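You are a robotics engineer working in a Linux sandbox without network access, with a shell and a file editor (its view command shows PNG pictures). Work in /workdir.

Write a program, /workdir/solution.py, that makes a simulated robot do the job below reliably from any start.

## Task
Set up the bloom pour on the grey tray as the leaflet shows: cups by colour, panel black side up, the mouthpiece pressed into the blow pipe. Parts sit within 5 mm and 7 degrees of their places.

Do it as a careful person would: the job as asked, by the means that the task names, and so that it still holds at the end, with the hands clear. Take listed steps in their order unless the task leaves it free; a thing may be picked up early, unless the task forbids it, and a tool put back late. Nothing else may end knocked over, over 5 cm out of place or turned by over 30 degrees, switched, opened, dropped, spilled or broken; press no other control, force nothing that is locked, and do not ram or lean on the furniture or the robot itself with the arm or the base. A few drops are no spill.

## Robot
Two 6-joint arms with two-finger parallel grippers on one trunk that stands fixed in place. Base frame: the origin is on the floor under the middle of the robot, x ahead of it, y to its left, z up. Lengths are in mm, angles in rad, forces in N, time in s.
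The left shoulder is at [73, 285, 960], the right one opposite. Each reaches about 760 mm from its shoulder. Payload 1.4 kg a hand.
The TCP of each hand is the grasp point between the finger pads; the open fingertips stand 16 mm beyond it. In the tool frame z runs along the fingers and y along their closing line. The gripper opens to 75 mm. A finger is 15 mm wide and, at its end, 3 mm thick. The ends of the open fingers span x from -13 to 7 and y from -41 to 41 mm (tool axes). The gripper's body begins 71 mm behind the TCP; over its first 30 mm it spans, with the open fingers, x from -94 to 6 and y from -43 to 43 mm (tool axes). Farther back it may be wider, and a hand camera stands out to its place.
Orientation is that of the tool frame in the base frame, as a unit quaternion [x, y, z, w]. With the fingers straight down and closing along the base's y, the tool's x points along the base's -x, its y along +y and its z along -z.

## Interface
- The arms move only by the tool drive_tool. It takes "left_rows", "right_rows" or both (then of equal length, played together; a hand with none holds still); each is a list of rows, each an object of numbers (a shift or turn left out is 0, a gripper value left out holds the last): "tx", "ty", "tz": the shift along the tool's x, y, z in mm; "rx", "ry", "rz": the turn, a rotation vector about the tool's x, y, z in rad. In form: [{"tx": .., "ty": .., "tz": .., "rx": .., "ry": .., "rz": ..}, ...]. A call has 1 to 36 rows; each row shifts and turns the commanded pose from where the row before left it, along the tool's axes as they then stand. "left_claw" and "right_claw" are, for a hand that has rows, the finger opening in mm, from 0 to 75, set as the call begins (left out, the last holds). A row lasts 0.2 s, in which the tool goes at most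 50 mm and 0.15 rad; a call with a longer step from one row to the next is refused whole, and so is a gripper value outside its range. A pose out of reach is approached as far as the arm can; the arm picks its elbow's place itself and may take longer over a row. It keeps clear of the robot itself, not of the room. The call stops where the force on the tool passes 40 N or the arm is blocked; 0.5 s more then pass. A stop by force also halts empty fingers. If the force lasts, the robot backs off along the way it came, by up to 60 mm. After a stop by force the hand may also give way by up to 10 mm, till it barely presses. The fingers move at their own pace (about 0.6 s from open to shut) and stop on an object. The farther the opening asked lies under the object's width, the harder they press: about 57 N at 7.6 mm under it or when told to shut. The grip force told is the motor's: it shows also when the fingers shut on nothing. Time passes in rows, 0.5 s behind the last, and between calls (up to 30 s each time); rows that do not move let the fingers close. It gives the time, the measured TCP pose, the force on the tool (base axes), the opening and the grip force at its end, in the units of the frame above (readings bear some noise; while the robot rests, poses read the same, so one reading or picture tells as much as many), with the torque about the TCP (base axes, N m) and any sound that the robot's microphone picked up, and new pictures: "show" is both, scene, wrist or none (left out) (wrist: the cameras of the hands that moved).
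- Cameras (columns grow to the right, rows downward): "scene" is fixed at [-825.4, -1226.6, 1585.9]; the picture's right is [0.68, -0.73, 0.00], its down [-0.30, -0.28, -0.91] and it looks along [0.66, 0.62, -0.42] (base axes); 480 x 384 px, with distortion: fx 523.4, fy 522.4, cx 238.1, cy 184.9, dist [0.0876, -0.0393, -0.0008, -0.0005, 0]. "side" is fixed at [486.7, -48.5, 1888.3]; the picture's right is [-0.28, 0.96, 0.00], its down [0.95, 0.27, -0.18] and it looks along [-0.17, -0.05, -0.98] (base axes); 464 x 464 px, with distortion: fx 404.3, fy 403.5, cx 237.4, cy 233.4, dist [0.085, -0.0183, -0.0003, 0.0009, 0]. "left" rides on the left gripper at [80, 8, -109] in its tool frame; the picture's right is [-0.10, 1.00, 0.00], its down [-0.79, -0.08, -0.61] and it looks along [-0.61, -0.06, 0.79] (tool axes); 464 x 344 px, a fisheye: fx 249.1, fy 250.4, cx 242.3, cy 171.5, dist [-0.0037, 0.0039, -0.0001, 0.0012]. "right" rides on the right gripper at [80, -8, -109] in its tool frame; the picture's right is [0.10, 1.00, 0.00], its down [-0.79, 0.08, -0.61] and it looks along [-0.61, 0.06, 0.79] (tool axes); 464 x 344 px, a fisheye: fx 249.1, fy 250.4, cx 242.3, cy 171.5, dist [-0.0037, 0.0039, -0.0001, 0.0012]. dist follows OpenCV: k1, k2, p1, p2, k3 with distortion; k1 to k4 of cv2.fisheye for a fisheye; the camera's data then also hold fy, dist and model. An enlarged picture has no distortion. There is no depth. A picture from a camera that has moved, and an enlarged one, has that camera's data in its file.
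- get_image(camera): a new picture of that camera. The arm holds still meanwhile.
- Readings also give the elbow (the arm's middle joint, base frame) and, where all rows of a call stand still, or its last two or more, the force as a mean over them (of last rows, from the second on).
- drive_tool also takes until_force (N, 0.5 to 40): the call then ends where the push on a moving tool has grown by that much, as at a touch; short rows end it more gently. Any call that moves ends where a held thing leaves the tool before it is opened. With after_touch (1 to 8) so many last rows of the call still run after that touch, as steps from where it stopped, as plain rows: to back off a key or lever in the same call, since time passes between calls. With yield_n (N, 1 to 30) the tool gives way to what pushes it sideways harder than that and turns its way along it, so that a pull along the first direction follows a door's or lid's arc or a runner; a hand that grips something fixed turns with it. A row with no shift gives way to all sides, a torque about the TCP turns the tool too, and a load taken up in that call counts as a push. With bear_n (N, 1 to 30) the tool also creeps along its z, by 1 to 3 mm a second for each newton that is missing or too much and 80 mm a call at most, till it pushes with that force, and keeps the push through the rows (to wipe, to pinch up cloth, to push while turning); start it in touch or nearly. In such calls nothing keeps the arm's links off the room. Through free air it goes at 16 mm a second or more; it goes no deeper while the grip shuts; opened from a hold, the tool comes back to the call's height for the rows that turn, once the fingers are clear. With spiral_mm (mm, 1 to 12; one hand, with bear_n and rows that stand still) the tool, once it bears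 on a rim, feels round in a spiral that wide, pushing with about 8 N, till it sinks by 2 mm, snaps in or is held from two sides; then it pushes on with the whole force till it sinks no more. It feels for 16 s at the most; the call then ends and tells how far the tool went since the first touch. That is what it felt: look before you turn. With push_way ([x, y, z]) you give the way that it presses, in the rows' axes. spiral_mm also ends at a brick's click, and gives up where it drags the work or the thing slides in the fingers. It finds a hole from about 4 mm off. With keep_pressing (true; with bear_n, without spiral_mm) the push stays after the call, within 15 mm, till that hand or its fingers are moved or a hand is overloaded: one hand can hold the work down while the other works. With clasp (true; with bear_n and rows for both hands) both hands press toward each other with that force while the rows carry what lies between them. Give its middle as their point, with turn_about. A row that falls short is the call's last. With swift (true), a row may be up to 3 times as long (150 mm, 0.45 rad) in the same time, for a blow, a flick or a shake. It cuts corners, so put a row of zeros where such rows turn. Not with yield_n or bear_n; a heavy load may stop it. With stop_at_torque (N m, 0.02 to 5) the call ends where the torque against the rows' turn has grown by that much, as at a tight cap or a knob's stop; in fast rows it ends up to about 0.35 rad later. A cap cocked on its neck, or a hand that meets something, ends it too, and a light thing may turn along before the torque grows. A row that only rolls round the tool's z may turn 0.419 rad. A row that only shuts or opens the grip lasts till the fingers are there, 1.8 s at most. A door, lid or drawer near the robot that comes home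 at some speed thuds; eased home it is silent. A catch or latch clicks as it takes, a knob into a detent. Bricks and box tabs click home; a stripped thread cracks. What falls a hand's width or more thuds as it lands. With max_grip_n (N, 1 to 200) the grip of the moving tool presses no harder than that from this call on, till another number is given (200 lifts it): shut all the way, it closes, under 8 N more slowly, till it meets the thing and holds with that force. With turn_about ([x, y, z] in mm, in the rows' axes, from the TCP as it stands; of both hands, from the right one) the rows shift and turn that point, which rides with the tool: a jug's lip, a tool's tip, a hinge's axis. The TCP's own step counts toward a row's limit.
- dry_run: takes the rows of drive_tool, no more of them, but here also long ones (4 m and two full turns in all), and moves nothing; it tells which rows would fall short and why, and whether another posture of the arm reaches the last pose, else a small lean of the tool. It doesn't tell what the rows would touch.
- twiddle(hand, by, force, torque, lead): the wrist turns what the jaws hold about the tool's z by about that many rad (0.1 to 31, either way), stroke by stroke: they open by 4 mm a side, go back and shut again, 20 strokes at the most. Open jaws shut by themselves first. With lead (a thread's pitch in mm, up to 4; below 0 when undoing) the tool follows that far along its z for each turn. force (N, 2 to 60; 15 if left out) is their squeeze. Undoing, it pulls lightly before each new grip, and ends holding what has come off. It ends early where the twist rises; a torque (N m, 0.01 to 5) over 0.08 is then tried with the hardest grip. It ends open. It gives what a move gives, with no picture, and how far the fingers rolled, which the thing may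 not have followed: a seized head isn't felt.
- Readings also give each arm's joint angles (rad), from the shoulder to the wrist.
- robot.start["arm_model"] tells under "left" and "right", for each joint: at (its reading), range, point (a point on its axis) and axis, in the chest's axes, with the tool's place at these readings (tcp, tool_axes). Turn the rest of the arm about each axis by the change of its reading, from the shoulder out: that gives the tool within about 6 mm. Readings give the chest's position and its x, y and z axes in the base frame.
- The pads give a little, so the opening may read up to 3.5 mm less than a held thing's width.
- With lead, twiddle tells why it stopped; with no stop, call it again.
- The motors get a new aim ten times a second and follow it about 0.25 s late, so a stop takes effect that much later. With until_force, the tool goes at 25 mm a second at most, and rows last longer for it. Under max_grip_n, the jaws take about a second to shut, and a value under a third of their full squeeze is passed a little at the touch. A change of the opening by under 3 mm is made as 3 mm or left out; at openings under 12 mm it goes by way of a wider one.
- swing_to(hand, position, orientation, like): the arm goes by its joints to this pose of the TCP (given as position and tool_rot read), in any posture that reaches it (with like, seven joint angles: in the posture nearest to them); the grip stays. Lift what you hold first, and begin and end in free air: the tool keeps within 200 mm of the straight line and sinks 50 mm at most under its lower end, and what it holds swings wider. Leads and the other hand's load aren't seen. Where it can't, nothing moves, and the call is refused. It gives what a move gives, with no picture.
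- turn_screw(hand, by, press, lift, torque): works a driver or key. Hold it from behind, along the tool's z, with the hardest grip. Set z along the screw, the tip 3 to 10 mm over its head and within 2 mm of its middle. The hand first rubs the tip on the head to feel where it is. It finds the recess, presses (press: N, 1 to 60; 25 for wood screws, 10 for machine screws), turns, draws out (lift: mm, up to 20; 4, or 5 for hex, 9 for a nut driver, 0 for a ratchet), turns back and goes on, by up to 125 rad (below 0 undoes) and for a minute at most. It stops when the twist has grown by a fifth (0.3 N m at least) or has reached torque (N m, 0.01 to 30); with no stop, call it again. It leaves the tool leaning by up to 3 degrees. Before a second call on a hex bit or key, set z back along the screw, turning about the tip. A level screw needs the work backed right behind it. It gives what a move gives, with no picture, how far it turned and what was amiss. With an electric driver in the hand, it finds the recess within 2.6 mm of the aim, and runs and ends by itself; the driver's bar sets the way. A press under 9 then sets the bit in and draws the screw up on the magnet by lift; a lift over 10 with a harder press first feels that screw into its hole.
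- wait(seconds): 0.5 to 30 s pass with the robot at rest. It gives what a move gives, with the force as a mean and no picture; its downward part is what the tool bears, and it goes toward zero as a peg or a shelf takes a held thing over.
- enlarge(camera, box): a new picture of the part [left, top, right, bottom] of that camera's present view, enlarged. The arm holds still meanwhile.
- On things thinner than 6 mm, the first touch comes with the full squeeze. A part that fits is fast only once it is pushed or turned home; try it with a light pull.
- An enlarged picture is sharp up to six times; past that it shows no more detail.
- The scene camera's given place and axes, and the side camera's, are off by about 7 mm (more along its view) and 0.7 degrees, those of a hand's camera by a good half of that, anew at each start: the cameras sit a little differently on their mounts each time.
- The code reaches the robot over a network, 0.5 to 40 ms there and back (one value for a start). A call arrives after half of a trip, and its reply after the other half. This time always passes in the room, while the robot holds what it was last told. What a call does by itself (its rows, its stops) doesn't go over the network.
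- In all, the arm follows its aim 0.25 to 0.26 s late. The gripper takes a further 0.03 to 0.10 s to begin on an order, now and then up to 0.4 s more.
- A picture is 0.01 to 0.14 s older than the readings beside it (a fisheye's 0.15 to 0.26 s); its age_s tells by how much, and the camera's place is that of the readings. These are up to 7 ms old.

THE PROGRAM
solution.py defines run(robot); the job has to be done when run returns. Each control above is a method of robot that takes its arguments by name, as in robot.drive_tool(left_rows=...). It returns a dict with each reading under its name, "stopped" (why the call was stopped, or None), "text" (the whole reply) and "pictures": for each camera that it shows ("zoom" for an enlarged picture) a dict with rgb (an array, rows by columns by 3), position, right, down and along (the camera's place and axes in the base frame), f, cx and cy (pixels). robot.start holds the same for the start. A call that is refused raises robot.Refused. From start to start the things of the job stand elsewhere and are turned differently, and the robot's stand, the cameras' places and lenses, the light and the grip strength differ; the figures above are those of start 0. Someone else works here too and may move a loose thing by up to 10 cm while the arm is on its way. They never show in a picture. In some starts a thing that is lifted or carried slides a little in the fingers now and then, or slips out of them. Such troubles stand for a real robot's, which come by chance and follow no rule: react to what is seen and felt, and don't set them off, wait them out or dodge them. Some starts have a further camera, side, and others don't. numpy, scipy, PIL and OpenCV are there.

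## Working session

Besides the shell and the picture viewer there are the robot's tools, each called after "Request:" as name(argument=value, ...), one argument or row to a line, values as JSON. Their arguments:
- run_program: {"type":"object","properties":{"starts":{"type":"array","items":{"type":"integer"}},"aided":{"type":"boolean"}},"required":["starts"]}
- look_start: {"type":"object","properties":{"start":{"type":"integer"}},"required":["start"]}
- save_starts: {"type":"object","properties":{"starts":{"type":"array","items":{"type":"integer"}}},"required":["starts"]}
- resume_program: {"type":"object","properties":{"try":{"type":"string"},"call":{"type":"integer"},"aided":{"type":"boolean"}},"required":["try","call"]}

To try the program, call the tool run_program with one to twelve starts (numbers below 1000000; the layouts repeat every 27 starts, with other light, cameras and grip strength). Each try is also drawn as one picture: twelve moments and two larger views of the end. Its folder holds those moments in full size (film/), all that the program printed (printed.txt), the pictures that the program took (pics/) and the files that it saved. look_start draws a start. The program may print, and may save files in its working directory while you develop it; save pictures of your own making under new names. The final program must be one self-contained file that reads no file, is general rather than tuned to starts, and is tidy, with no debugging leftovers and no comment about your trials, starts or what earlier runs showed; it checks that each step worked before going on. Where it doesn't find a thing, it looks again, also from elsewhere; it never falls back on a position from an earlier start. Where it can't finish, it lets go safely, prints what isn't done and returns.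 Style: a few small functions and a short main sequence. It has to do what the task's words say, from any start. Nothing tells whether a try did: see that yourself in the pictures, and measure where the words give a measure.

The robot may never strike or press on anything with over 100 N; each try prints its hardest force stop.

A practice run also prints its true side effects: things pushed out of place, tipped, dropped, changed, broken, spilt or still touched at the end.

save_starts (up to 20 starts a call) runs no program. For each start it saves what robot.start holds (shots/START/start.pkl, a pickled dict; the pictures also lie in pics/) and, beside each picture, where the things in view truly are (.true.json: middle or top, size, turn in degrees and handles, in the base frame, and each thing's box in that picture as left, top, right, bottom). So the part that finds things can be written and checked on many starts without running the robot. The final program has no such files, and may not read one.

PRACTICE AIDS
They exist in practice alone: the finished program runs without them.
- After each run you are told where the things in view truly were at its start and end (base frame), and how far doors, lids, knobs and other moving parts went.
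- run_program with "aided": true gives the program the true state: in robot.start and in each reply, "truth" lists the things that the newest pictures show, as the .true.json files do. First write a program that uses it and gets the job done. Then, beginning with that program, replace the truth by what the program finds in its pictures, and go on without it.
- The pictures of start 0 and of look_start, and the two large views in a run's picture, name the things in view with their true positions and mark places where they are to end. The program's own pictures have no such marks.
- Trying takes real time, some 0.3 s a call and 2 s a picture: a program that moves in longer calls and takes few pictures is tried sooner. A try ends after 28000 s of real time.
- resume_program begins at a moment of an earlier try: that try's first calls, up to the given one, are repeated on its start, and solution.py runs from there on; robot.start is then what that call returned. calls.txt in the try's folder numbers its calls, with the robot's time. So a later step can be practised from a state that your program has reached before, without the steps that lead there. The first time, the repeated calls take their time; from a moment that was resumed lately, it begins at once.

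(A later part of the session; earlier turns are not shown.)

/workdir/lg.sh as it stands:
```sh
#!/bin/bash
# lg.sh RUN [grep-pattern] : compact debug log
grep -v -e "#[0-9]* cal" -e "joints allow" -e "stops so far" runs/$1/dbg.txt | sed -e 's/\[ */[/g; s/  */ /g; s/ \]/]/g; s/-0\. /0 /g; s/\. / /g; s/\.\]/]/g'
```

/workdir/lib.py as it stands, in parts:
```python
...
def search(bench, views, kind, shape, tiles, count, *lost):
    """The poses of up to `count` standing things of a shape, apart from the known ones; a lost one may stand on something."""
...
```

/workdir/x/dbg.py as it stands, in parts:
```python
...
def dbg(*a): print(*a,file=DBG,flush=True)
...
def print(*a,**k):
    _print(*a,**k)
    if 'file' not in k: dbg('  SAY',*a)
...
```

Request:
run_program(
  starts=[50,48,46,24],
)

```text
start 50: the program ran to its end; ended at 1487 s after 1342 calls; force stops 0; side effects: none; picture: runs/079_start50/film.png
truly, at the start (base frame, mm): stand pot middle [464.0, 236.0, 759.0], turned 80.0 degrees; stand pot middle [442.0, 362.0, 759.0], turned 180.0 degrees; primed oval panel middle [267.0, 302.0, 787.0], turned -90.0 degrees; mixing stick middle [483.0, -195.0, 794.0], turned 0.0 degrees; lidded black paint cup middle [292.0, -308.0, 754.0], turned -90.0 degrees; lidded white paint cup middle [206.0, -379.0, 754.0], turned 121.0 degrees; stand pot middle [387.0, -300.0, 759.0], turned -80.0 degrees; lidded pink paint cup middle [209.0, -298.0, 754.0], turned 32.0 degrees; mixing stick middle [483.0, -318.0, 794.0], turned 0.0 degrees; mixing stick middle [483.0, -236.0, 794.0], turned 0.0 degrees; lidded yellow paint cup middle [206.0, -210.0, 754.0], turned 171.0 degrees; mixing stick middle [483.0, -359.0, 794.0], turned 0.0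 degrees; lidded purple paint cup middle [292.0, -228.0, 754.0], turned -90.0 degrees; activator bottle middle [419.0, -419.0, 771.0], turned 90.0 degrees; short blow pipe middle [377.0, -395.0, 802.0], turned 180.0 degrees; mixing stick middle [483.0, -277.0, 794.0], turned 0.0 degrees
truly, at the end (base frame, mm): stand pot middle [347.0, -2.0, 764.0], turned 120.0 degrees; stand pot middle [259.0, 49.0, 764.0], turned 135.0 degrees; primed oval panel middle [290.0, -5.0, 797.0], turned -89.0 degrees; mixing stick middle [453.0, -128.0, 803.0], turned 90.0 degrees; lidded black paint cup middle [454.0, 122.0, 759.0], turned -91.0 degrees; lidded white paint cup middle [453.0, 60.0, 759.0], turned -90.0 degrees; stand pot middle [261.0, -56.0, 764.0], turned -121.0 degrees; lidded pink paint cup middle [454.0, -66.0, 759.0], turned -90.0 degrees; mixing stick middle [453.0, -1.0, 803.0], turned 90.0 degrees; mixing stick middle [453.0, -64.0, 803.0], turned 90.0 degrees; lidded yellow paint cup middle [454.0, -130.0, 759.0], turned -90.0 degrees; mixing stick middle [453.0, 63.0, 803.0], turned 90.0 degrees; lidded purple paint cup middle [454.0, -3.0, 759.0], turned 90.0 degrees; activator bottle middle [376.0, 126.0, 776.0], turned -123.0 degrees; short blow pipe middle [378.0, -135.0, 807.0], turned -174.0 degrees; mixing stick middle [455.0, 125.0, 803.0], turned 89.0 degrees
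The bloom pour is set up.
real 1476 cpu 184 rss 385

start 48: the program ran to its end; ended at 1658 s after 1519 calls; force stops 0; side effects: none; picture: runs/079_start48/film.png
truly, at the start (base frame, mm): stand pot middle [442.0, 237.0, 759.0], turned -130.0 degrees; stand pot middle [490.0, 386.0, 759.0], turned -105.0 degrees; primed oval panel middle [267.0, 302.0, 787.0], turned -90.0 degrees; mixing stick middle [483.0, -195.0, 794.0], turned 0.0 degrees; lidded black paint cup middle [292.0, -308.0, 754.0], turned -90.0 degrees; lidded white paint cup middle [256.0, -378.0, 754.0], turned 83.0 degrees; stand pot middle [387.0, -300.0, 759.0], turned -80.0 degrees; lidded pink paint cup middle [196.0, -310.0, 754.0], turned -178.0 degrees; mixing stick middle [483.0, -318.0, 794.0], turned 0.0 degrees; mixing stick middle [483.0, -236.0, 794.0], turned 0.0 degrees; lidded yellow paint cup middle [204.0, -240.0, 754.0], turned 19.0 degrees; mixing stick middle [483.0, -359.0, 794.0], turned 0.0 degrees; lidded purple paint cup middle [292.0, -228.0, 754.0], turned -90.0 degrees; activator bottle middle [332.0, -406.0, 771.0], turned 64.0 degrees; short blow pipe middle [377.0, -395.0, 802.0], turned 180.0 degrees; mixing stick middle [483.0, -277.0, 794.0], turned 0.0 degrees
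truly, at the end (base frame, mm): stand pot middle [347.0, -3.0, 764.0], turned -135.0 degrees; stand pot middle [259.0, 49.0, 764.0], turned 76.0 degrees; primed oval panel middle [293.0, -2.0, 797.0], turned -90.0 degrees; mixing stick middle [454.0, -63.0, 803.0], turned 90.0 degrees; lidded black paint cup middle [454.0, 124.0, 759.0], turned -92.0 degrees; lidded white paint cup middle [454.0, 59.0, 759.0], turned -91.0 degrees; stand pot middle [259.0, -55.0, 764.0], turned -119.0 degrees; lidded pink paint cup middle [453.0, -67.0, 759.0], turned -90.0 degrees; mixing stick middle [455.0, 62.0, 803.0], turned 89.0 degrees; mixing stick middle [455.0, -127.0, 803.0], turned 90.0 degrees; lidded yellow paint cup middle [454.0, -130.0, 759.0], turned 90.0 degrees; mixing stick middle [453.0, -1.0, 803.0], turned 90.0 degrees; lidded purple paint cup middle [453.0, -3.0, 759.0], turned -89.0 degrees; activator bottle middle [333.0, 282.0, 743.0], turned -35.0 degrees; short blow pipe middle [378.0, -134.0, 807.0], turned -176.0 degrees; mixing stick middle [455.0, 126.0, 803.0], turned 88.0 degrees
the panel was not lifted
Giving up: not every bottle sits in its place
Not done: bottle
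real 1740 cpu 303 rss 552

start 46: the program ran to its end; ended at 1055 s after 804 calls; force stops 0; side effects: bs pot2 broken; picture: runs/079_start46/film.png
truly, at the start (base frame, mm): stand pot middle [442.0, 287.0, 759.0], turned -130.0 degrees; stand pot middle [486.0, 426.0, 759.0], turned -74.0 degrees; primed oval panel middle [267.0, 352.0, 787.0], turned -90.0 degrees; mixing stick middle [483.0, -145.0, 794.0], turned 0.0 degrees; lidded black paint cup middle [292.0, -258.0, 754.0], turned -90.0 degrees; lidded white paint cup middle [217.0, -338.0, 754.0], turned -90.0 degrees; stand pot middle [387.0, -250.0, 759.0], turned -80.0 degrees; lidded pink paint cup middle [217.0, -258.0, 754.0], turned -90.0 degrees; mixing stick middle [483.0, -268.0, 794.0], turned 0.0 degrees; mixing stick middle [483.0, -186.0, 794.0], turned 0.0 degrees; lidded yellow paint cup middle [217.0, -178.0, 754.0], turned -90.0 degrees; mixing stick middle [483.0, -309.0, 794.0], turned 0.0 degrees; lidded purple paint cup middle [292.0, -178.0, 754.0], turned -90.0 degrees; activator bottle middle [292.0, -338.0, 771.0], turned -90.0 degrees; short blow pipe middle [377.0, -345.0, 802.0], turned 180.0 degrees; mixing stick middle [483.0, -227.0, 794.0], turned 0.0 degrees
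truly, at the end (base frame, mm): stand pot middle [348.0, 47.0, 764.0], turned 180.0 degrees; stand pot middle [486.0, 426.0, 759.0], turned -74.0 degrees; primed oval panel middle [267.0, 352.0, 787.0], turned -90.0 degrees; mixing stick middle [484.0, -145.0, 794.0], turned 0.0 degrees; lidded black paint cup middle [453.0, 173.0, 759.0], turned -89.0 degrees; lidded white paint cup middle [453.0, 109.0, 759.0], turned 90.0 degrees; stand pot middle [388.0, -251.0, 759.0], turned -75.0 degrees; lidded pink paint cup middle [455.0, -17.0, 759.0], turned -90.0 degrees; mixing stick middle [483.0, -268.0, 794.0], turned 0.0 degrees; mixing stick middle [484.0, -186.0, 794.0], turned 0.0 degrees; lidded yellow paint cup middle [455.0, -78.0, 759.0], turned -90.0 degrees; mixing stick middle [483.0, -309.0, 794.0], turned 0.0 degrees; lidded purple paint cup middle [454.0, 46.0, 759.0], turned -90.0 degrees; activator bottle middle [377.0, 174.0, 776.0], turned 55.0 degrees; short blow pipe middle [377.0, -345.0, 802.0], turned 180.0 degrees; mixing stick middle [484.0, -227.0, 794.0], turned 0.0 degrees
things have been moved near the yellow cup
the pot was not lifted
things have been moved near the pot
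things have been moved near the pot
things have been moved near the pot
things have been moved near the pot
things have been moved near the pot
things have been moved near the pot
things have been moved near the pot
things have been moved near the pot
things have been moved near the pot
things have been moved near the pot
things have been moved near the pot
Giving up: not every pot sits in its place
Not done: pot, panel, stick, pipe, mouthpiece
real 995 cpu 178 rss 355

start 24: the program ran to its end; ended at 1511 s after 1419 calls; force stops 0; side effects: none; picture: runs/079_start24/film.png
truly, at the start (base frame, mm): stand pot middle [533.0, 295.0, 759.0], turned -167.0 degrees; stand pot middle [531.0, 420.0, 759.0], turned 97.0 degrees; primed oval panel middle [317.0, 352.0, 787.0], turned -90.0 degrees; mixing stick middle [533.0, -145.0, 794.0], turned 0.0 degrees; lidded black paint cup middle [342.0, -258.0, 754.0], turned -90.0 degrees; lidded white paint cup middle [248.0, -354.0, 754.0], turned 43.0 degrees; stand pot middle [437.0, -250.0, 759.0], turned -80.0 degrees; lidded pink paint cup middle [257.0, -251.0, 754.0], turned -163.0 degrees; mixing stick middle [533.0, -268.0, 794.0], turned 0.0 degrees; mixing stick middle [533.0, -186.0, 794.0], turned 0.0 degrees; lidded yellow paint cup middle [267.0, -178.0, 754.0], turned -90.0 degrees; mixing stick middle [533.0, -309.0, 794.0], turned 0.0 degrees; lidded purple paint cup middle [342.0, -178.0, 754.0], turned -90.0 degrees; activator bottle middle [329.0, -370.0, 771.0], turned -48.0 degrees; short blow pipe middle [427.0, -345.0, 802.0], turned 180.0 degrees; mixing stick middle [533.0, -227.0, 794.0], turned 0.0 degrees
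truly, at the end (base frame, mm): stand pot middle [398.0, 47.0, 764.0], turned 150.0 degrees; stand pot middle [309.0, 100.0, 764.0], turned 91.0 degrees; primed oval panel middle [343.0, 48.0, 797.0], turned -90.0 degrees; mixing stick middle [503.0, 175.0, 803.0], turned 88.0 degrees; lidded black paint cup middle [505.0, 173.0, 759.0], turned -92.0 degrees; lidded white paint cup middle [504.0, 109.0, 759.0], turned 91.0 degrees; stand pot middle [310.0, -7.0, 764.0], turned -125.0 degrees; lidded pink paint cup middle [503.0, -15.0, 759.0], turned -90.0 degrees; mixing stick middle [506.0, 111.0, 803.0], turned 91.0 degrees; mixing stick middle [504.0, -13.0, 803.0], turned 90.0 degrees; lidded yellow paint cup middle [504.0, -81.0, 759.0], turned -91.0 degrees; mixing stick middle [505.0, 49.0, 803.0], turned 90.0 degrees; lidded purple paint cup middle [504.0, 46.0, 759.0], turned -90.0 degrees; activator bottle middle [428.0, 175.0, 776.0], turned 49.0 degrees; short blow pipe middle [428.0, -85.0, 807.0], turned 108.0 degrees; mixing stick middle [503.0, -77.0, 803.0], turned 90.0 degrees
The bloom pour is set up.
real 1503 cpu 150 rss 382
```

```bash
cd /workdir; cat lk.sh; ./lk.sh 079_start46 170 | tail -42 | head -30; grep -n "pot" runs/079_start46/dbg.txt | head -40 | cut -c1-200
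```

```text
#!/bin/bash
./lg.sh $1 | grep -e "^==" -e FAIL -e STOP -e TEXT -e REACH -e REFUSED -e RELOC -e found -e PUT -e SAY -e END | sed -E "s/stopped in row [0-9]+ .(left|right) hand.: //; s/; the commanded.*//" | sed 's/^== call/==/; s/ cost / c/; s/ yaw / y/; s/ pitch / p/; s/ PUT .* misfit/ P/' | awk '/^==/{printf "\n"} {printf "%s;", $0}' | cut -c1-${2:-330}; echo

== 34 t187 left purple cup [-50.4 -225.4] -> [112 0 5] c10 y-44 p20 h 52; P [0.6 0.2];
== 113 t257 right yellow cup [-125.3 -225.3] -> [112 -126 5] c12 y-0 p0 h 52; RELOCATE yellow cup; found yellow cup [-125.3 -225.2 -1]; SAY things have been moved near th
== 121 t272 right yellow cup [-125.3 -225.2] -> [112 -126 5] c12 y15 p0 h 52; P [1 0.2];
== 179 t323 left black cup [-50.3 -305.4] -> [112 126 5] c15 y-61 p40 h 52; P [0.5 1.3];
== 243 t393 right pink cup [-125.4 -305.4] -> [-65 -250 0] c11 y-17 p10 h 52; P [2.2 0.1];
== 293 t438 right pink cup [-66.3 -251.1] -> [112 -63 5] c8 y106 p0 h 52; P [1.2 0.2];
== 370 t500 right white cup [-125.4 -385.4] -> [-15 75 5] c14 y15 p10 h 52; P [1.5 0.3];
== 418 t544 left white cup [-14.6 76.3] -> [112 63 5] c8 y20 p0 h 52; P [0.9 0.1];
== 473 t586 right bottle [-50.6 -385.4] -> [35 128 5] c15 y-68 p30 h 42; P [1.3 0];
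== 541 t651 left pot [99.7 240] -> [6 0 5] c14 y2 p0 h 56; STOP 571 the held thing left the tool; P [0.2 0.2];
== 618 t725 right pot [44.7 -297.4] -> [-82 -54 5] c15 y120 p0 h 56; TEXT 641 heard: crack; RELOCATE pot; found pot [48.5 -296.2 -0.4]; SAY the pot was not lifted;
== 700 t807 right pot [48.5 -296.2] -> [-82 -54 5] c15 y90 p10 h 56; RELOCATE pot; found pot [48.6 -296.6 -0.1]; SAY things have been moved near the pot;
== 710 t828 right pot [48.6 -296.6] -> [-82 -54 5] c15 y107 p10 h 56; RELOCATE pot; found pot [48.7 -297 -1.1]; SAY things have been moved near the pot;
== 720 t845 right pot [48.7 -297] -> [-82 -54 5] c16 y120 p11 h 56; RELOCATE pot; found pot [49.1 -296.1 5]; SAY things have been moved near the pot;
== 730 t864 right pot [49.1 -296.1] -> [-82 -54 5] c16 y0 p14 h 56; RELOCATE pot; found pot [48.5 -296 5]; SAY things have been moved near the pot;
== 738 t873 right pot [48.5 -296] -> [-82 -54 5] c16 y105 p2 h 56; RELOCATE pot; found pot [48.6 -297.1 -1.5]; SAY things have been moved near the pot;
== 748 t893 right pot [48.6 -297.1] -> [-82 -54 5] c16 y75 p8 h 56; RELOCATE pot; found pot [48.7 -296.9 0]; SAY things have been moved near the pot;
== 758 t913 right pot [48.7 -296.9] -> [-82 -54 5] c16 y45 p15 h 56; RELOCATE pot; found pot [48.6 -297 -1]; SAY things have been moved near the pot;
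== 768 t933 right pot [48.6 -297] -> [-82 -54 5] c17 y60 p15 h 56; RELOCATE pot; found pot [49.2 -296.3 4]; SAY things have been moved near the pot;
== 778 t954 right pot [49.2 -296.3] -> [-82 -54 5] c17 y0 p24 h 55; RELOCATE pot; found pot [48.8 -296.2 4]; SAY things have been moved near the pot;
== 786 t963 right pot [48.8 -296.2] -> [-82 -54 5] c17 y90 p2 h 56; RELOCATE pot; found pot [48.9 -296.5 -0.1]; SAY things have been moved near the pot;
== 796 t984 right pot [48.9 -296.5] -> [-82 -54 5] c17 y-16 p30 h 55; RELOCATE pot; found pot [48.7 -296.6 -0.1]; SAY things have been moved near the pot; SAY Giving up: 

242:== call 541 t651 left pot [ 99.7 240. ] -> [6. 0. 5.] cost 14 yaw 2 pitch 0 h 56
246:  #101 refit pot 453/0.72 [ 0.8  1.  -0.1  0.  -0.   2.1] -> [100.5 241.    0.3] yaw 4 lean 0.0 
249:  #102 refit pot 229/0.78 [-0.8 -0.3 -0.5 -0.  -0.1  1. ] -> [ 99.7 240.6  -0.2] yaw 5 lean 0.1 
271:  #108 refit pot 420/0.67 [-0.   0.1  0.1 -0.  -0.2 -0.2] -> [6.1 0.1 5.1] yaw -45 lean 0.2 
272:  PUT pot misfit [0.2 0.2]
273:== call 618 t725 right pot [  44.7 -297.4] -> [-82. -54.   5.] cost 15 yaw 120 pitch 0 h 56
277:  #110 refit pot 456/0.75 [-0.4 -0.3  0.2  0.1  0.1  2.1] -> [  44.2 -297.7    0.6] yaw 2 lean 0.2 
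280:  #111 refit pot 245/0.85 [ 0.6  0.7 -0.4  0.1  0.   0.6] -> [  44.8 -297.     0.2] yaw 3 lean 0.3 
309:  #113 refit pot 232/0.38 [ 1.9  0.3 -5.4  0.1 -0.9  3.1] -> [  44.8 -297.     0.2] yaw 3 lean 0.3 
310:  RELOCATE pot
312:  #114 refit pot 120/0.32 [ 1.6 -1.  -0.2  0.   0.  -0. ] -> [  44.8 -297.     0.2] yaw 3 lean 0.3 
315:  #115 refit pot 342/0.48 [ 3.6  0.6 -0.6 -0.1 -0.4 -0.7] -> [  44.8 -297.     0.2] yaw 3 lean 0.3 
316:  #115 refit pot 346/0.49 [-0.  -0.  -0.  -0.  -0.   0.3] -> [  48.5 -296.2   -0.4] yaw 0 lean 0.6 
317:  found pot [  48.5 -296.2   -0.4]
318:  SAY the pot was not lifted
319:== call 700 t807 right pot [  48.5 -296.2] -> [-82. -54.   5.] cost 15 yaw 90 pitch 10 h 56
322:  #117 refit pot 199/0.31 [ 0.  -0.7 -0.   0.  -0.2 -0.2] -> [  48.5 -296.2   -0.4] yaw 0 lean 0.6 
323:  RELOCATE pot
325:  #118 refit pot 172/0.44 [-0.   0.   0.  -0.1  0.   0.1] -> [  48.5 -296.2   -0.4] yaw 0 lean 0.6 
328:  #119 refit pot 332/0.41 [ 0.1 -0.4  0.  -0.1 -0.  -0.3] -> [  48.5 -296.2   -0.4] yaw 0 lean 0.6 
329:  #119 refit pot 324/0.40 [-0.  -0.  -0.2 -0.1 -0.1  0.3] -> [  48.6 -296.6   -0.1] yaw 2 lean 0.0 
330:  found pot [  48.6 -296.6   -0.1]
331:  SAY things have been moved near the pot
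332:== call 710 t828 right pot [  48.6 -296.6] -> [-82. -54.   5.] cost 15 yaw 107 pitch 10 h 56
336:  #121 refit pot 234/0.36 [-0.8 -0.6 -3.1  0.7 -1.  -4.3] -> [  48.6 -296.6   -0.1] yaw 2 lean 0.0 
337:  RELOCATE pot
339:  #122 refit pot 171/0.45 [-0.4  0.3 -0.  -0.1 -0.   0.2] -> [  48.6 -296.6   -0.1] yaw 2 lean 0.0 
341:  #123 refit pot 291/0.36 [-0.3 -0.4 -0.5 -0.  -0.1  0.3] -> [  48.6 -296.6   -0.1] yaw 2 lean 0.0 
342:  #123 refit pot 358/0.44 [-0.  -0.  -0.1 -0.   0.   0. ] -> [  48.7 -297.    -1.1] yaw -0 lean 4.6 
343:  found pot [  48.7 -297.    -1.1]
344:  SAY things have been moved near the pot
345:== call 720 t845 right pot [  48.7 -297. ] -> [-82. -54.   5.] cost 16 yaw 120 pitch 11 h 56
349:  #125 refit pot 230/0.36 [ 0.4  0.1 -0.5 -1.7 -1.  -0.6] -> [  48.7 -297.    -1.1] yaw -0 lean 4.6 
350:  RELOCATE pot
352:  #126 refit pot 185/0.45 [-0.2  0.5 -0.3  0.6  0.3  0. ] -> [  48.7 -297.    -1.1] yaw -0 lean 4.6 
354:  #127 refit pot 362/0.45 [-0.2  0.2 -0.1  0.1 -0.3 -0.2] -> [  48.7 -297.    -1.1] yaw -0 lean 4.6 
355:  #127 refit pot 330/0.40 [-0.   0.   0.   0.  -0.   0.4] -> [  49.1 -296.1    5. ] yaw 0 lean 3.9 
356:  found pot [  49.1 -296.1    5. ]
357:  SAY things have been moved near the pot
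358:== call 730 t864 right pot [  49.1 -296.1] -> [-82. -54.   5.] cost 16 yaw 0 pitch 14 h 56
```

```bash
cd /workdir; ./lk.sh 079_start48 190 | tail -50
```

```text
== 34 t188 right purple cup [-50.2 -225.2] -> [112 0 5] c8 y46 p10 h 52; P [1.1 0.2];
== 108 t254 right white cup [-86 -374.5] -> [112 63 5] c11 y-98 p20 h 52; P [1.5 0.1];
== 187 t314 right black cup [-50.2 -304.9] -> [112 126 5] c11 y72 p30 h 52; P [0.9 0.5];
== 252 t364 right yellow cup [-138.1 -237.1] -> [112 -126 5] c14 y19 p20 h 52; P [1.6 0.2];
== 314 t422 right pink cup [-145.8 -306.7] -> [-15 -75 5] c22 y3 p20 h 52; P [1.4 0.4];
== 367 t469 right pink cup [-15.7 -74] -> [112 -63 5] c8 y79 p0 h 52; P [0.8 0.1];
== 424 t510 right bottle [-9.9 -402.5] -> [35 128 5] c17 y30 p50 h 42; P [0.7 0.1];
== 491 t567 left pot [99.8 240.2] -> [6 0 5] c14 y-55 p0 h 56; P [0.3 0.2];
== 563 t634 right pot [44.6 -296.8] -> [-82 -54 5] c15 y89 p10 h 56; P [0.5 0.1];
== 624 t697 left pot [147.9 389.3] -> [-82 54 5] c26 y61 p40 h 54; creep 6mm n8 FAIL [3.2 1.5 1.8] w3.8 f6 g63.4/2.6; P [1.5 0.4];
== 691 t781 right panel [-75.1 304.8] -> [-50 0 65] c43 y6 p69 h 3; creep 39mm n9 FAIL [4.1 -16.8 23] w4.8 f10 ; SAY the panel was not lifted;
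== 729 t833 right panel [-74.1 304.2] -> [-60 20 65] c30 y8 p70 h 3; creep 8mm n9 FAIL [0.3 -1.1 -3.6] w5.1 f6 ; P [6.5 1.2];
== 822 t921 left panel [-56.2 25.3] -> [-50 0 65] c18 y2 p75 h 3; P [1.3 0.1];
== 886 t995 right stick [139.1 -274] -> [112.9 126 8.3] c15 y0 p40 h 110; creep 6mm n14 FAIL [0.9 -0.8 0.4] w3.1 f9 ; P [0.2 0.4];
== 1052 t1147 right stick [139.1 -315] -> [110.8 62.1 8.2] c14 y-1 p30 h 119; P [1.7 0.8];
== 1157 t1236 right stick [139.1 -355.5] -> [111.2 -0.8 8] c10 y0 p20 h 110; P [2 1.4];
== 1231 t1299 right stick [139.3 -192.3] -> [111.4 -63.6 8] c11 y0 p10 h 119; P [1.2 0.6];
== 1302 t1357 right stick [139.3 -232.9] -> [111.3 -126.7 9.2] c8 y0 p10 h 100; P [1.4 0.7];
== 1374 t1436 right pipe [34.2 -391.5] -> [35 -132 5] c7 y35 p0 h 137; P [0.7 0.3];
== 1434 t1494 right mouthpiece [109 -399.6] -> [35.2 -132.6 133.1] c13 y-80 p40 h 62; TEXT 1485 heard: snap; P [2.7 2]; RELOCATE bottle; found bottle [37 10.7 5.4]; SAY Giving up: not every 
```

```bash
cd /workdir; sed -n 273,311p runs/079_start46/dbg.txt | cut -c1-200; sed -n 632,646p runs/079_start46/calls.txt | cut -c1-220
```

```text
== call 618 t725 right pot [  44.7 -297.4] -> [-82. -54.   5.] cost 15 yaw 120 pitch 0 h 56
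  grip 75 -> 75.1 0.0N z 289.9
  #110 cal r 69/0.91 [-0.2 -0.4 -0.5 -0.   0.1 -0.1]
  #110 cal2 r 761/0.75 [-0.1 -0.3 -0.2  0.  -0.   0. ]
  #110 refit pot 456/0.75 [-0.4 -0.3  0.2  0.1  0.1  2.1] -> [  44.2 -297.7    0.6] yaw 2 lean 0.2 
  creep 6mm n3  [ 0.4 -0.6  0.1] w2.1 f2 
  creep 15mm n4  [-1.2 -1.  -0.5] w2.3 f3 
  #111 refit pot 245/0.85 [ 0.6  0.7 -0.4  0.1  0.   0.6] -> [  44.8 -297.     0.2] yaw 3 lean 0.3 
  creep 2mm n1  [-0.3 -0.2 -0. ] w0.1 f3 
  grip 63 -> 62.9 0.1N z 76.3
  creep 10mm n3  [ 0.5 -0.   1. ] w0.6 f3 g63.2/0.5
  creep 6mm n2  [0.6 0.3 2. ] w0.5 f5 g63.2/1.2
   TEXT 641 heard: crack
  creep 7mm n3  [-1.4 -0.3 -2.5] w1.2 f3 g62.9/1.2
  creep 2mm n3  [ 1.1  0.7 -0.7] w0.5 f5 g62.9/0.2
  grip 75 -> 74.8 0.0N z 52.5
  creep 24mm n5  [-1.   0.6 -1.2] w2.1 f4 
  grip 62 -> 61.8 0.1N z 75.1
  creep 9mm n5  [ 0.  -0.1 -1. ] w2.7 f2 g61.8/0.1
  creep 4mm n2  [ 0.9  0.2 -0. ] w2.1 f2 g61.8/0.1
  creep 5mm n4  [ 0.6  0.1 -0.9] w2.4 f3 g62.1/0.9
  creep 2mm n1  [-0.1 -0.1  0.9] w0.3 f5 g62.1/0.3
  grip 75 -> 75.1 0.0N z 54.2
  creep 22mm n4  [0.2 0.  0.6] w1.4 f3 
  grip 61 -> 61.0 0.0N z 76.9
  creep 11mm n3  [-0.4 -0.2 -0.8] w0.9 f2 g61.0/0.0
  creep 4mm n1  [-0.1 -0.1  0.7] w0.1 f3 g61.0/0.1
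  creep 6mm n2  [0.4 0.  0.9] w0.7 f3 g61.0/0.4
  creep 4mm n1  [0.4 0.  1.6] w0.2 f5 g61.3/0.3
  grip 75 -> 75.1 0.0N z 54.8
  took 75.1 0.0N z 55
  grip 75 -> 75.1 0.2N z 54.8
  creep 21mm n4  [-0.7 -0.1 -0.3] w1.3 f2 
  creep 10mm n3  [ 0.2  0.2 -0.4] w0.7 f3 
  #113 cal r 72/0.80 [-0.7  0.1 -0.1  0.   0.1  0. ]
  #113 cal2 r 686/0.82 [-0.3 -0.1 -0.   0.1 -0.   0. ]
  #113 refit pot 232/0.38 [ 1.9  0.3 -5.4  0.1 -0.9  3.1] -> [  44.8 -297.     0.2] yaw 3 lean 0.3 
  RELOCATE pot
  #114 cal r 274/0.81 [ 0.2  0.7  0.6  0.1 -0.  -0. ]
632 751.7 s drive_tool
633 752.4 s swing_to
634 753.6 s drive_tool
635 754.5 s drive_tool
636 755.5 s drive_tool
637 756.5 s drive_tool
638 757.4 s drive_tool
639 758.4 s drive_tool
640 759.3 s drive_tool
641 760.9 s drive_tool
642 761.9 s drive_tool
643 762.8 s drive_tool
644 763.8 s drive_tool
645 764.7 s drive_tool
646 765.5 s swing_to
```

```bash
cd /workdir; awk '/== call 691/,/== call 886/' runs/079_start48/dbg.txt | cut -c1-170; tail -22 runs/079_start48/dbg.txt | cut -c1-170; ./lk.sh 079_start50 170 | sed -n 7,16p
```

```text
== call 691 t781 right panel [-75.1 304.8] -> [-50.   0.  65.] cost 43 yaw 6 pitch 69 h 3
  grip 75 -> 74.9 0.1N z 293.9
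  #119 cal r 44/0.60 [ 0.4 -1.1 -0.8 -0.2 -0.   0.1]
  #119 cal2 r 66/0.85 [ 0.3  0.3 -0.2  0.   0.   0. ]
  #119 refit panel 349/0.76 [ 0.3 -0.5  1.5  0.5 -0.  -0.3] -> [-74.9 304.3  56.1] yaw -1 lean 0.5 
  creep 6mm n2  [ 0.2  0.5 -0.8] w3.2 f2 
  creep 39mm n9 FAIL [  4.1 -16.8  23. ] w4.8 f10 
  grip 75 -> 74.9 0.0N z 84.3
  creep 30mm n12  [-0.3  0.   0.5] w10.0 f9 
  creep 22mm n4  [-1.6  0.8  1.3] w2.3 f7 
  #121 cal r 46/0.58 [ 0.5  0.6  0.5  0.1 -0.1  0.1]
  #121 cal2 r 59/0.95 [ 0.5  0.5  0.1  0.  -0.  -0. ]
  #121 refit panel 365/0.79 [ 0.8 -0.1 -0.1  0.  -0.  -0.1] -> [-74.1 304.2  56.1] yaw -1 lean 0.6 
  SAY the panel was not lifted
== call 729 t833 right panel [-74.1 304.2] -> [-60.  20.  65.] cost 30 yaw 8 pitch 70 h 3
  grip 75 -> 74.9 0.1N z 290.5
  #123 cal r 61/0.64 [ 1.3  0.2 -0.5  0.1 -0.1  0.2]
  #123 cal2 r 63/0.66 [-0.2  0.1 -0.6 -0.   0.   0. ]
  #123 refit panel 329/0.87 [-0.9  0.2 -0.5  0.1  0.   0.5] -> [-74.9 304.5  55.6] yaw -0 lean 0.7 
  creep 7mm n2  [-0.  -1.3 -0.4] w1.1 f10 
  creep 41mm n9  [1.2 0.9 1.2] w2.5 f9 
  #124 refit panel 162/0.89 [ 0.3 -0.2  0.3  0.  -0.  -0.4] -> [-74.6 304.3  55.9] yaw -1 lean 0.7 
  creep 43mm n17  [-0.5 -0.3 -1.5] w3.1 f3 
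  grip 0 -> 5.4 55.9N z 99.8
  took 5.4 55.9N z 100
  creep 35mm n8  [ 0.1 -0.7  0.3] w1.9 f4 
  #126 cal l 308/0.74 [ 0.6  0.1 -0.3  0.  -0.1 -0.1]
  #126 hold 335/0.85 [ 1.2  1.6  7.3 -0.3  0.8 -0.2] 
  creep 8mm n9 FAIL [ 0.3 -1.1 -3.6] w5.1 f6 
  #128 cal l 379/0.78 [-0.2  1.3 -0.7  0.1  0.  -0. ]
  #128 hold 352/0.88 [ 1.1 -0.6  1.1  0.   0.2  0.2] 
  creep 2mm n8  [ 1.6  0.2 -1.9] w3.4 f3 
  creep 2mm n5  [ 1.2 -0.2 -3.1] w3.1 f2 
  creep 2mm n1  [ 2.9  0.3 -1.5] w1.8 f5 
  grip 75 -> 74.9 0.2N z 109.1
  creep 28mm n8  [-1.  -0.4 -0.8] w2.4 f5 
  creep 23mm n5  [-0.2 -0.   0.1] w1.4 f4 
  #130 cal l 359/0.65 [-0.4  2.8 -0.8  0.2  0.   0.2]
  #130 refit panel 426/0.89 [ 3.8  5.3 -0.   0.1 -0.  -1.5] -> [-56.2  25.3  65. ] yaw -1 lean 0.1 
  PUT panel misfit [6.5 1.2]
== call 822 t921 left panel [-56.2  25.3] -> [-50.   0.  65.] cost 18 yaw 2 pitch 75 h 3
  grip 75 -> 74.9 0.1N z 291.0
  #132 cal l 55/0.60 [-0.1  2.  -1.9  0.1  0.  -0. ]
  #132 cal2 l 410/0.55 [-1.2 -0.1  0.3 -0.1 -0.1  0. ]
  #132 refit panel 293/0.70 [ 0.3 -1.7  0.4 -0.4  0.1  1. ] -> [-56.   23.7  65.4] yaw -0 lean 0.3 
  creep 8mm n2  [-0.6  0.6 -0.9] w1.2 f4 
  creep 40mm n7  [ 1.3 -0.2  0.7] w1.8 f6 
  #133 refit panel 177/0.73 [ 1.6  1.5  1.4 -0.1 -0.2  0.6] -> [-54.4  25.1  66.7] yaw 0 lean 0.4 
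  creep 27mm n5  [-0.7  0.  -0.4] w1.2 f5 
  grip 0 -> 5.4 55.5N z 114.4
  took 5.4 55.5N z 114
  creep 35mm n6  [-1.   0.  -1.4] w1.3 f4 
  #135 cal r 284/0.65 [ 0.4  0.  -0.3 -0.  -0.   0. ]
  #135 hold 380/0.94 [0.7 0.3 6.5 0.1 1.  0.1] 
  creep 11mm n6  [ 0.5  0.5 -2.2] w2.7 f3 
  #137 cal r 301/0.61 [ 0.1 -0.3 -0.2 -0.   0.  -0.1]
  #137 hold 398/0.99 [ 1.1  1.3  0.5 -0.2  0.2 -0.2] 
  creep 1mm n7  [ 1.8  0.2 -1.3] w3.0 f4 
  creep 2mm n1  [ 1.2  0.2 -1. ] w1.3 f2 
  creep 1mm n1  [-1.   0.4 -0.8] w0.9 f4 
  grip 75 -> 74.9 0.1N z 93.1
  creep 5mm n4  [-0.4  0.2  0.3] w2.2 f5 
  creep 22mm n4  [1.7 0.3 1.4] w2.2 f2 
  #139 cal r 319/0.58 [ 0.1 -2.2 -1.4 -0.1  0.  -0.2]
  #139 refit panel 447/0.92 [-0.3 -0.8 -1.  -0.1 -0.  -0. ] -> [-50.3  -0.8  64. ] yaw -0 lean 0.1 
  PUT panel misfit [1.3 0.1]
== call 886 t995 right stick [ 139.1 -274. ] -> [112.9 126.    8.3] cost 15 yaw 0 pitch 40 h 110
  #207 cal l 208/0.76 [ 0.2 -0.6  0.9 -0.1 -0.1 -0. ]
  #208 cal l 186/0.82 [ 0.4 -1.3  0.6 -0.1 -0.1 -0.1]
  #209 cal r 192/0.81 [ 0.2 -1.2 -0.6 -0.1  0.  -0.1]
  #210 cal r 142/0.72 [-0.3  0.1 -0.5 -0.   0.   0. ]
  #210 cal2 r 398/0.72 [-0.4 -0.3 -0.1 -0.  -0.   0. ]
  #210 refit panel 501/0.84 [ 0.6  1.6 -0.   0.1  0.1 -0.1] -> [-49.7   0.7  64. ] yaw -0 lean 0.1 
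  RELOCATE bottle
  #211 cal l 117/0.54 [-0.8  0.4 -0.4  0.1  0.1 -0. ]
  #211 cal2 l 389/0.81 [-0.8  0.   0.5 -0.   0.1  0. ]
  #211 refit bottle 40/0.47 [ 1.6  0.7 -0.   0.   0.  -0. ] -> [ 35.7 127.8   5.1] yaw 45 lean 0.1 
  #212 cal l 179/0.76 [ 0.3 -0.4  0.4 -0.  -0.1 -0.1]
  #212 cal2 l 348/0.79 [-0.5 -0.2 -0.1  0.   0.  -0.1]
  #212 refit bottle 67/0.39 [ 5.   2.8  0.8 -0.   0.  -6.3] -> [ 35.7 127.8   5.1] yaw 45 lean 0.1 
  #213 cal l 204/0.82 [ 2.7  1.6  0.5  0.  -0.2  0.3]
  #213 refit bottle 76/0.30 [ 1.1  0.4 -0.2  0.  -0.  -0.1] -> [ 35.7 127.8   5.1] yaw 45 lean 0.1 
  #214 cal l 203/0.76 [ 0.4  1.  -0.4  0.1  0.   0.1]
  #214 refit bottle 80/0.24 [ 1.   0.4 -0.1  0.   0.  -0.1] -> [ 35.7 127.8   5.1] yaw 45 lean 0.1 
  #214 refit bottle 67/0.51 [ 0.   0.4 -0.3  0.5 -0.  -0.2] -> [37.  10.7  5.4] yaw -1 lean 12.8 
  found bottle [37.  10.7  5.4]
  SAY Giving up: not every bottle sits in its place
  SAY Not done: bottle
  SAY real 1740 cpu 303 rss 552
== 356 t482 left white cup [-13.5 -100.2] -> [112 63 5] c9 y-164 p0 h 52; P [1.2 0.4];
== 419 t560 right bottle [76.9 -415.5] -> [-65 0 5] c21 y-0 p16 h 81; P [1.7 0.4];
== 475 t617 left bottle [-63.4 0.2] -> [35 128 5] c17 y-94 p0 h 42; P [1.5 0.1];
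== 531 t666 left pot [121.5 239.2] -> [6 0 5] c14 y-87 p0 h 56; P [1.2 0.2];
== 604 t737 right pot [44.8 -297] -> [-82 -54 5] c15 y89 p10 h 56; P [0.9 0.1];
== 662 t794 left pot [99.4 365] -> [-82 54 5] c17 y1 p0 h 56; P [1.2 0.2];
== 735 t868 right panel [-75.2 304.9] -> [-50 0 65] c32 y-4 p69 h 3; P [2.9 0.6];
== 814 t956 right stick [139.3 -274.2] -> [112.3 125.2 8.1] c15 y-0 p50 h 110; P [0.7 0.4];
== 903 t1042 right stick [139.4 -355.8] -> [111.8 64 8.5] c14 y0 p40 h 119; P [0.3 0.1];
== 976 t1117 right stick [139.4 -314.9] -> [112.2 -0.1 8] c9 y0 p20 h 100; P [1.2 0.6];
```

```bash
cd /workdir; grep -l crack runs/*/dbg.txt; python - <<'E'
import glob,re
for f in sorted(glob.glob('runs/07[2-9]*/dbg.txt')):
    L=open(f).read().split('\n'); i=0
    for i,l in enumerate(L):
        m=re.match(r'  grip (6[123]) -> ([\d.]+)',l)
        if m:
            j=i-1
            while not L[j].startswith('=='): j-=1
            if 'pot' not in L[j]: continue
            s=''
            for k in range(i+1,i+8):
                mm=re.search(r'\[(.*)\].* g([\d.]+)/([\d.]+)',L[k])
                if 'crack' in L[k]: s+=' CRACK'; continue
                if not mm or 'creep' not in L[k]: break
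                s+=f" {float(mm.group(1).split()[2]):+.0f}:{mm.group(3)}"
            nxt=L[k+1] if 'took' in L[k] else L[k]
            g=re.search(r'g([\d.]+/[\d.]+)',nxt)
            print(f[5:16],L[j].split()[4][0],'p'+L[j].split('pitch ')[1].split()[0],m.group(2),s,'|',g.group(1) if g else nxt[:12])
E
```

```text
runs/022_start7/dbg.txt
runs/025_start7/dbg.txt
runs/027_start2/dbg.txt
runs/027_start3/dbg.txt
runs/027_start6/dbg.txt
runs/029_start2/dbg.txt
runs/029_start6/dbg.txt
runs/031_start6/dbg.txt
runs/033_start9/dbg.txt
runs/034_start3/dbg.txt
runs/034_start5/dbg.txt
runs/034_start9/dbg.txt
runs/039_start9/dbg.txt
runs/044_start2/dbg.txt
runs/046_start0/dbg.txt
runs/046_start7/dbg.txt
runs/047_start0/dbg.txt
runs/047_start13/dbg.txt
runs/048_start0/dbg.txt
runs/048_start13/dbg.txt
runs/048_start2/dbg.txt
runs/048_start7/dbg.txt
runs/049_start0/dbg.txt
runs/049_start13/dbg.txt
runs/049_start2/dbg.txt
runs/049_start5/dbg.txt
runs/066_start14/dbg.txt
runs/079_start46/dbg.txtTraceback (most recent call last):
  File "<stdin>", line 8, in <module>
IndexError: list index out of range
```

```bash
cd /workdir; grep -n "def creep" -B1 -A14 x/dbg.py | cut -c1-260; grep -n "crack" -r runs/*/printed.txt | head; ls runs | tr '\n' ' ' | cut -c1-1500
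```

```text
46-_creep=Hand.creep
47:def creep(self,goal,tol=3.0,point=np.zeros(3),*a):
48-    c=CALLS[0]; start=self.pose; TR.clear(); r=_creep(self,goal,tol,point,*a)
49-    p0,p1=carry(start,[point])[0],carry(goal,[point])[0]; u=unit(p1-p0); d=np.array([carry(T,[point])[0]-p0 for T in TR]); w=np.linalg.norm(d-np.outer(d@u,u),axis=1).max() if len(TR) else 0
50-    dbg(f'  creep {np.linalg.norm(p1-p0):.0f}mm n{CALLS[0]-c}','' if r else 'FAIL',carry(self.pose,[point])[0]-p1,f'w{w:.1f} f{np.linalg.norm(self.reply[self.side+"_force"]):.0f}',f'g{self.gap}/{self.squeeze}' if 55<self.gap<67 else ''); return r
51-Hand.creep=creep; TR=[]
52-wrap(Hand,'nudge',lambda r,self,*a,**k: TR.append(self.pose))
53-wrap(Hand,'grip',lambda r,self,o,*a: dbg(f"  grip {o:.0f} -> {self.gap:.1f} {self.reply[self.side+'_grasp_force']:.1f}N z {self.pose[2,3]:.1f}"))
54-MOVES=[]
55-def _fr(r,self,aims): MOVES.append(dict(side=self.side,aims=aims,motors=self.motor_angles(),held=str(self.held),t=self.reply['time_s'],force=self.reply[self.side+'_force'],gap=self.gap,squeeze=self.squeeze,torque=self.reply[self.side+'_wrist_torque'],call=C
56-wrap(Hand,'follow_readings',_fr)
57-G=globals()
58-def terr(t):
59-    h=BENCH[0].hands[1]; d=np.round((np.array([47.7,73.1])-h.errors[PLACE][:2])/50)*50; o=np.r_[d+(342.3,-3.1),729]
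60-    mid={'cup':25,'bottle':42,'pot':30,'panel':3,'stick':65,'pipe':73}.get(t.kind.name)
61-    c=[x for x in TRUTH if t.kind.name in x['name'] and (not t.paint or t.paint in x['name'])]
002_start0 004_start0 005_start0 006_start0 006_start1 006_start7 007_start9 008_start0 009_start18 010_start18 011_start18 012_start0 012_start15 012_start4 012_start6 013_start0 013_start1 013_start2 013_start3 013_start7 013_start8 014_start7 014_start8 015_start7 015_start8 016_start7 017_start3 017_start4 017_start7 018_start3 019_start3 020_start0 020_start4 021_start4 021_start7 022_start7 023_start7 024_start7 025_start7 026_start2 026_start3 026_start6 026_start7 026_start9 027_start2 027_start3 027_start6 027_start7 028_start0 028_start9 029_start2 029_start3 029_start6 030_start2 030_start6 031_start3 031_start6 032_start3 033_start9 034_start3 034_start5 034_start9 035_start3 035_start9 036_start3 037_start3 037_start9 038_start3 038_start9 039_start9 040_start9 041_start9 042_start0 042_start1 042_start3 042_start6 043_start1 044_start0 044_start2 044_start4 044_start7 045_start2 045_start3 045_start7 045_start9 046_start0 046_start3 046_start7 046_start8 047_start0 047_start13 047_start4 047_start7 048_start0 048_start13 048_start2 048_start7 049_start0 049_start13 049_start2 049_start5 050_start0 050_start13 050_start4 050_start7 051_start0 051_start13 051_start2 051_start5 052_start0 053_start0 054_start0 055_start0 056_start0 057_start0 058_start0 059_start0 060_start0 061_start0 062_start1 063_start0 063_start13 063_start2 063_start5 064_start0 064_start13 064_start2 064_start5 065_start0 065_start13 066_start0 066_start13 066_start14 066_start4 067_start14 
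```

```bash
cd /workdir; cat > wg.py <<'E'
import glob,re,sys
for f in sorted(glob.glob('runs/06[3-9]*/dbg.txt')+glob.glob('runs/07*/dbg.txt')):
    L=open(f).read().split('\n'); head=''
    for i,l in enumerate(L):
        if l.startswith('=='): head=l
        m=re.match(r'  grip (6[1234]) -> ([\d.]+)',l)
        if m and 'pot' in head:
            s=''
            for k in range(i+1,min(i+9,len(L))):
                mm=re.search(r'\[(.*)\].* g([\d.]+)/([\d.]+)',L[k])
                if 'crack' in L[k]: s+=' CRACK'; continue
                if not mm or 'creep' not in L[k]: break
                s+=f" {float(mm.group(1).split()[2]):+.0f}:{mm.group(3)}"
            nxt=L[k+1] if 'took' in L[k] else L[k]
            g=re.search(r'g([\d.]+/[\d.]+)',nxt)
            print(f[5:8]+f[14:16].strip('/'),head.split()[4][0],'p'+head.split('pitch ')[1].split()[0],m.group(2),s,'|',g.group(1) if g else nxt[:12])
E
python wg.py | awk '{printf "%s\n",$0}' | cut -c1-80 | tail -75
```

```text
0640 l p0 62.4  |   creep 13mm
0640 l p0 64.3  |   creep 13mm
0640 l p0 62.4  |   creep 13mm
0640 l p0 62.4  |   creep 13mm
06413 l p0 63.6  |   creep 13mm
06413 l p0 64.0  |   creep 13mm
06413 l p0 62.8  |   creep 13mm
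0642 l p0 64.2  |   creep 35mm
0642 l p0 64.2  |   creep 13mm
0642 l p0 62.5  |   creep 13mm
0642 l p0 63.6  |   creep 13mm
0642 l p0 62.3  |    STOP 406 
0645 l p0 64.5  |   creep 35mm
0645 l p0 63.9  |   creep 13mm
0645 l p0 63.4  |   creep 13mm
0645 l p0 64.3  |   creep 13mm
0645 l p0 62.5  |   creep 13mm
0660 l p0 64.3  |   creep 35mm
0660 r p10 64.3  |   creep 35mm
0660 l p0 64.3  |   grip 75 ->
0660 l p0 63.1  |   creep 35mm
06613 l p0 64.4  |   creep 35mm
06613 r p0 64.0  |   grip 75 ->
06613 r p0 63.2  |   creep 35mm
06613 l p0 64.4  |   creep 35mm
06614 r p10 64.0  |   grip 75 ->
06614 r p10 63.1  |   grip 75 ->
06614 r p10 61.9  |   grip 75 ->
0664 l p0 64.5  |   creep 35mm
0664 r p0 64.3  |   creep 35mm
07410 l p0 62.9  -1:2.8 |    STOP 585 
07410 r p10 62.9  +1:0.8 +2:0.8 +1:1.9 +2:2.3 | 63.4/2.5
07410 l p30 63.0  +1:0.3 -0:0.9 +2:1.6 +1:2.9 | 63.5/2.3
07414 l p0 63.1  +2:0.1 +1:1.6 +2:2.3 | 63.5/1.4
07414 r p0 63.1  +1:0.7 +0:0.9 +2:1.7 +1:2.2 | 63.5/2.3
07414 l p30 63.1  +1:0.0 -1:1.0 +2:0.9 +2:2.2 | 63.5/2.1
07416 l p0 62.6  +1:0.1 +2:0.6 |    STOP 641 
07416 r p0 62.9  +2:0.1 +2:1.0 +1:3.0 | 63.2/2.0
07416 l p10 62.9  -0:1.1 +2:1.8 +4:2.1 | 63.2/2.8
07419 l p0 63.0  +1:0.9 +2:1.4 +2:2.4 | 63.4/1.8
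07419 r p0 63.0  +1:1.0 +1:2.0 +2:2.7 | 63.4/2.0
07419 l p40 63.0  +2:0.8 +1:1.5 +1:2.4 | 63.4/3.0
07529 l p0 62.7  +0:0.0 +0:0.9 +2:2.3 | 63.0/1.1
07529 r p0 62.7  +1:0.1 +2:1.5 +2:1.6 +1:2.2 | 63.3/2.5
07529 l p0 62.7  +2:0.0 +1:0.3 +1:1.9 +2:2.1 | 63.3/1.5
07533 l p0 62.8  +0:0.0 +2:2.0 +2:1.6 +1:2.5 |    STOP 625 
07533 r p0 62.8  +2:0.1 +1:0.7 +1:1.8 +1:2.9 | 63.6/3.5
07533 l p40 63.0  +0:0.8 +2:2.2 | 63.2/1.1
07533 l p0 63.0  +2:0.5 +2:1.5 +1:2.9 | 63.6/2.5
07537 l p0 63.1  +1:1.2 +0:1.7 +2:1.9 +2:4.8 | 63.6/3.6
07537 r p10 62.9  +1:0.4 +1:1.4 +2:1.6 +2:1.8 | 63.2/2.4
07537 l p30 62.6  +1:0.8 +0:1.8 +2:2.1 | 62.7/2.1
07720 l p0 62.7  +1:0.5 +2:1.3 +1:2.7 | 63.1/2.5
07720 r p10 63.1  +2:0.8 +2:1.2 +2:1.8 +2:2.1 | 63.1/2.5
07720 l p0 63.1  +1:0.4 +2:2.0 +3:2.2 | 63.5/2.1
07721 l p0 62.6  +1:0.8 +2:1.3 +2:2.3 | 63.0/2.6
07721 r p10 62.6  +2:1.3 +2:1.9 +2:2.3 | 63.3/2.2
07721 l p40 63.0  +1:0.3 +1:0.6 +2:1.7 +2:2.1 | 63.3/2.8
07721 l p8 63.0  -0:1.0 +2:2.8 |    STOP 805 
07722 l p0 62.9  +1:0.0 +2:1.1 +2:1.7 +2:2.0 | 63.5/2.6
07722 r p0 62.9  +1:0.1 +1:1.1 +1:1.8 +2:2.1 | 63.5/2.7
07722 l p10 62.9  +2:0.3 -0:2.8 | 63.2/1.8
07924 l p10 62.6  +0:0.0 +1:0.6 +1:2.1 | 62.8/2.2
07924 r p10 63.0  +0:0.2 +2:1.1 +0:2.0 +2:3.1 | 63.6/2.2
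07924 l p40 62.8  +1:0.2 +0:1.1 +1:2.0 +2:2.2 | 63.4/3.0
07946 l p0 62.6  +1:0.1 +2:1.3 +1:2.0 +2:2.9 |    STOP 571 
07946 r p0 62.9  +1:0.5 +2:1.2 CRACK -2:1.2 -1:0.2 |   grip 75 ->
07946 r p0 61.8  -1:0.1 -0:0.1 -1:0.9 +1:0.3 |   grip 75 ->
07946 r p0 61.0  -1:0.0 +1:0.1 +1:0.4 +2:0.3 |   grip 75 ->
07948 l p0 63.0  +1:0.1 +2:0.3 +2:1.7 +2:1.9 | 63.4/1.7
07948 r p10 63.0  +1:0.1 +2:0.7 +2:1.5 +2:1.8 | 63.4/2.0
07948 l p40 63.0  +1:0.1 +1:0.2 +2:2.6 | 63.4/1.8
07950 l p0 63.0  -0:0.0 +2:1.1 +2:1.6 +2:2.6 | 63.4/1.9
07950 r p10 62.8  +1:0.0 +2:1.0 +1:1.7 +2:2.2 | 63.2/2.4
07950 l p0 63.0  +2:0.6 +2:1.1 +2:2.1 | 63.4/2.2
```

```bash
cd /workdir; cat mv2.py; python mv2.py runs/079_start46 632 645 | cut -c1-230
```

```text
import pickle,sys,numpy as np
np.set_printoptions(precision=0,suppress=True,linewidth=200)
M=pickle.load(open(sys.argv[1]+'/moves.pkl','rb')); a,b=map(int,sys.argv[2:4])
for m in M:
    if a<=m['call']<=b: print(m['call'],m['side'][0],len(m['aims']),f"t{m['t']:.1f}",'mot',m['motors']*1000,'aim-mot',(m['aims'][-1]-m['motors'])*1000,'F',np.array(m['force']),m['stopped'] or '')
632 r 3 t751.7 mot [  286.   326.  2182.   555.   -28. -1861.] aim-mot [  4.  15.   9. -14. -10.  -8.] F [ 0. -0.  3.] 
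633 r 2 t752.4 mot [  284.   326.  2183.   552.   -26. -1861.] aim-mot [ 2.  0. -1.  3. -2.  0.] F [-0. -0.  0.] 
634 r 4 t753.6 mot [  286.   325.  2183.   552.   -26. -1861.] aim-mot [ 0.  1. -1.  3. -2.  0.] F [ 1. -0. -0.] 
635 r 3 t754.5 mot [  286.   326.  2185.   546.   -26. -1861.] aim-mot [  0.  18.  11. -13.  -2.   0.] F [0. 0. 2.] 
636 r 3 t755.5 mot [  286.   342.  2192.   525.   -26. -1861.] aim-mot [  0.  17.  10. -11. -11.   0.] F [1. 0. 3.] 
637 r 3 t756.5 mot [  284.   351.  2196.   513.   -28. -1861.] aim-mot [  2.  19.  10. -11. -12.   0.] F [-0.  1.  3.] 
638 r 3 t757.4 mot [  284.   358.  2196.   508.   -30. -1861.] aim-mot [  2.  19.  13. -16. -10.   0.] F [-1.  0.  3.] 
639 r 3 t758.4 mot [  286.   363.  2199.   499.   -30. -1861.] aim-mot [  0.  24.  15. -20. -10.   0.] F [ 0. -0.  5.] 
640 r 3 t759.3 mot [  286.   368.  2199.   492.   -30. -1861.] aim-mot [  0.  25.  18. -22. -10.   0.] F [-0. -1.  5.] 
641 r 3 t760.9 mot [  286.   391.  2213.   464.   -28. -1861.] aim-mot [  0.  15.  12. -12. -12.   0.] F [-1.  0.  2.] 
642 r 3 t761.9 mot [  284.   386.  2211.   469.   -30. -1861.] aim-mot [  2. -19. -18.  13. -10.   0.] F [-1.  0. -2.] 
643 r 3 t762.8 mot [  284.   391.  2213.   450.   -30. -1861.] aim-mot [  2.  18. -20.  -5. -10.   0.] F [-5. -0.  2.] 
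644 r 3 t763.8 mot [  286.   393.  2210.   454.   -30. -1861.] aim-mot [  0.  16. -17.  17. -10.   0.] F [-4. -2.  1.] 
645 r 3 t764.7 mot [  286.   393.  2210.   456.   -32. -1861.] aim-mot [  0.  16. -17.  19.  -8.   0.] F [-4. -3.  1.] 
```

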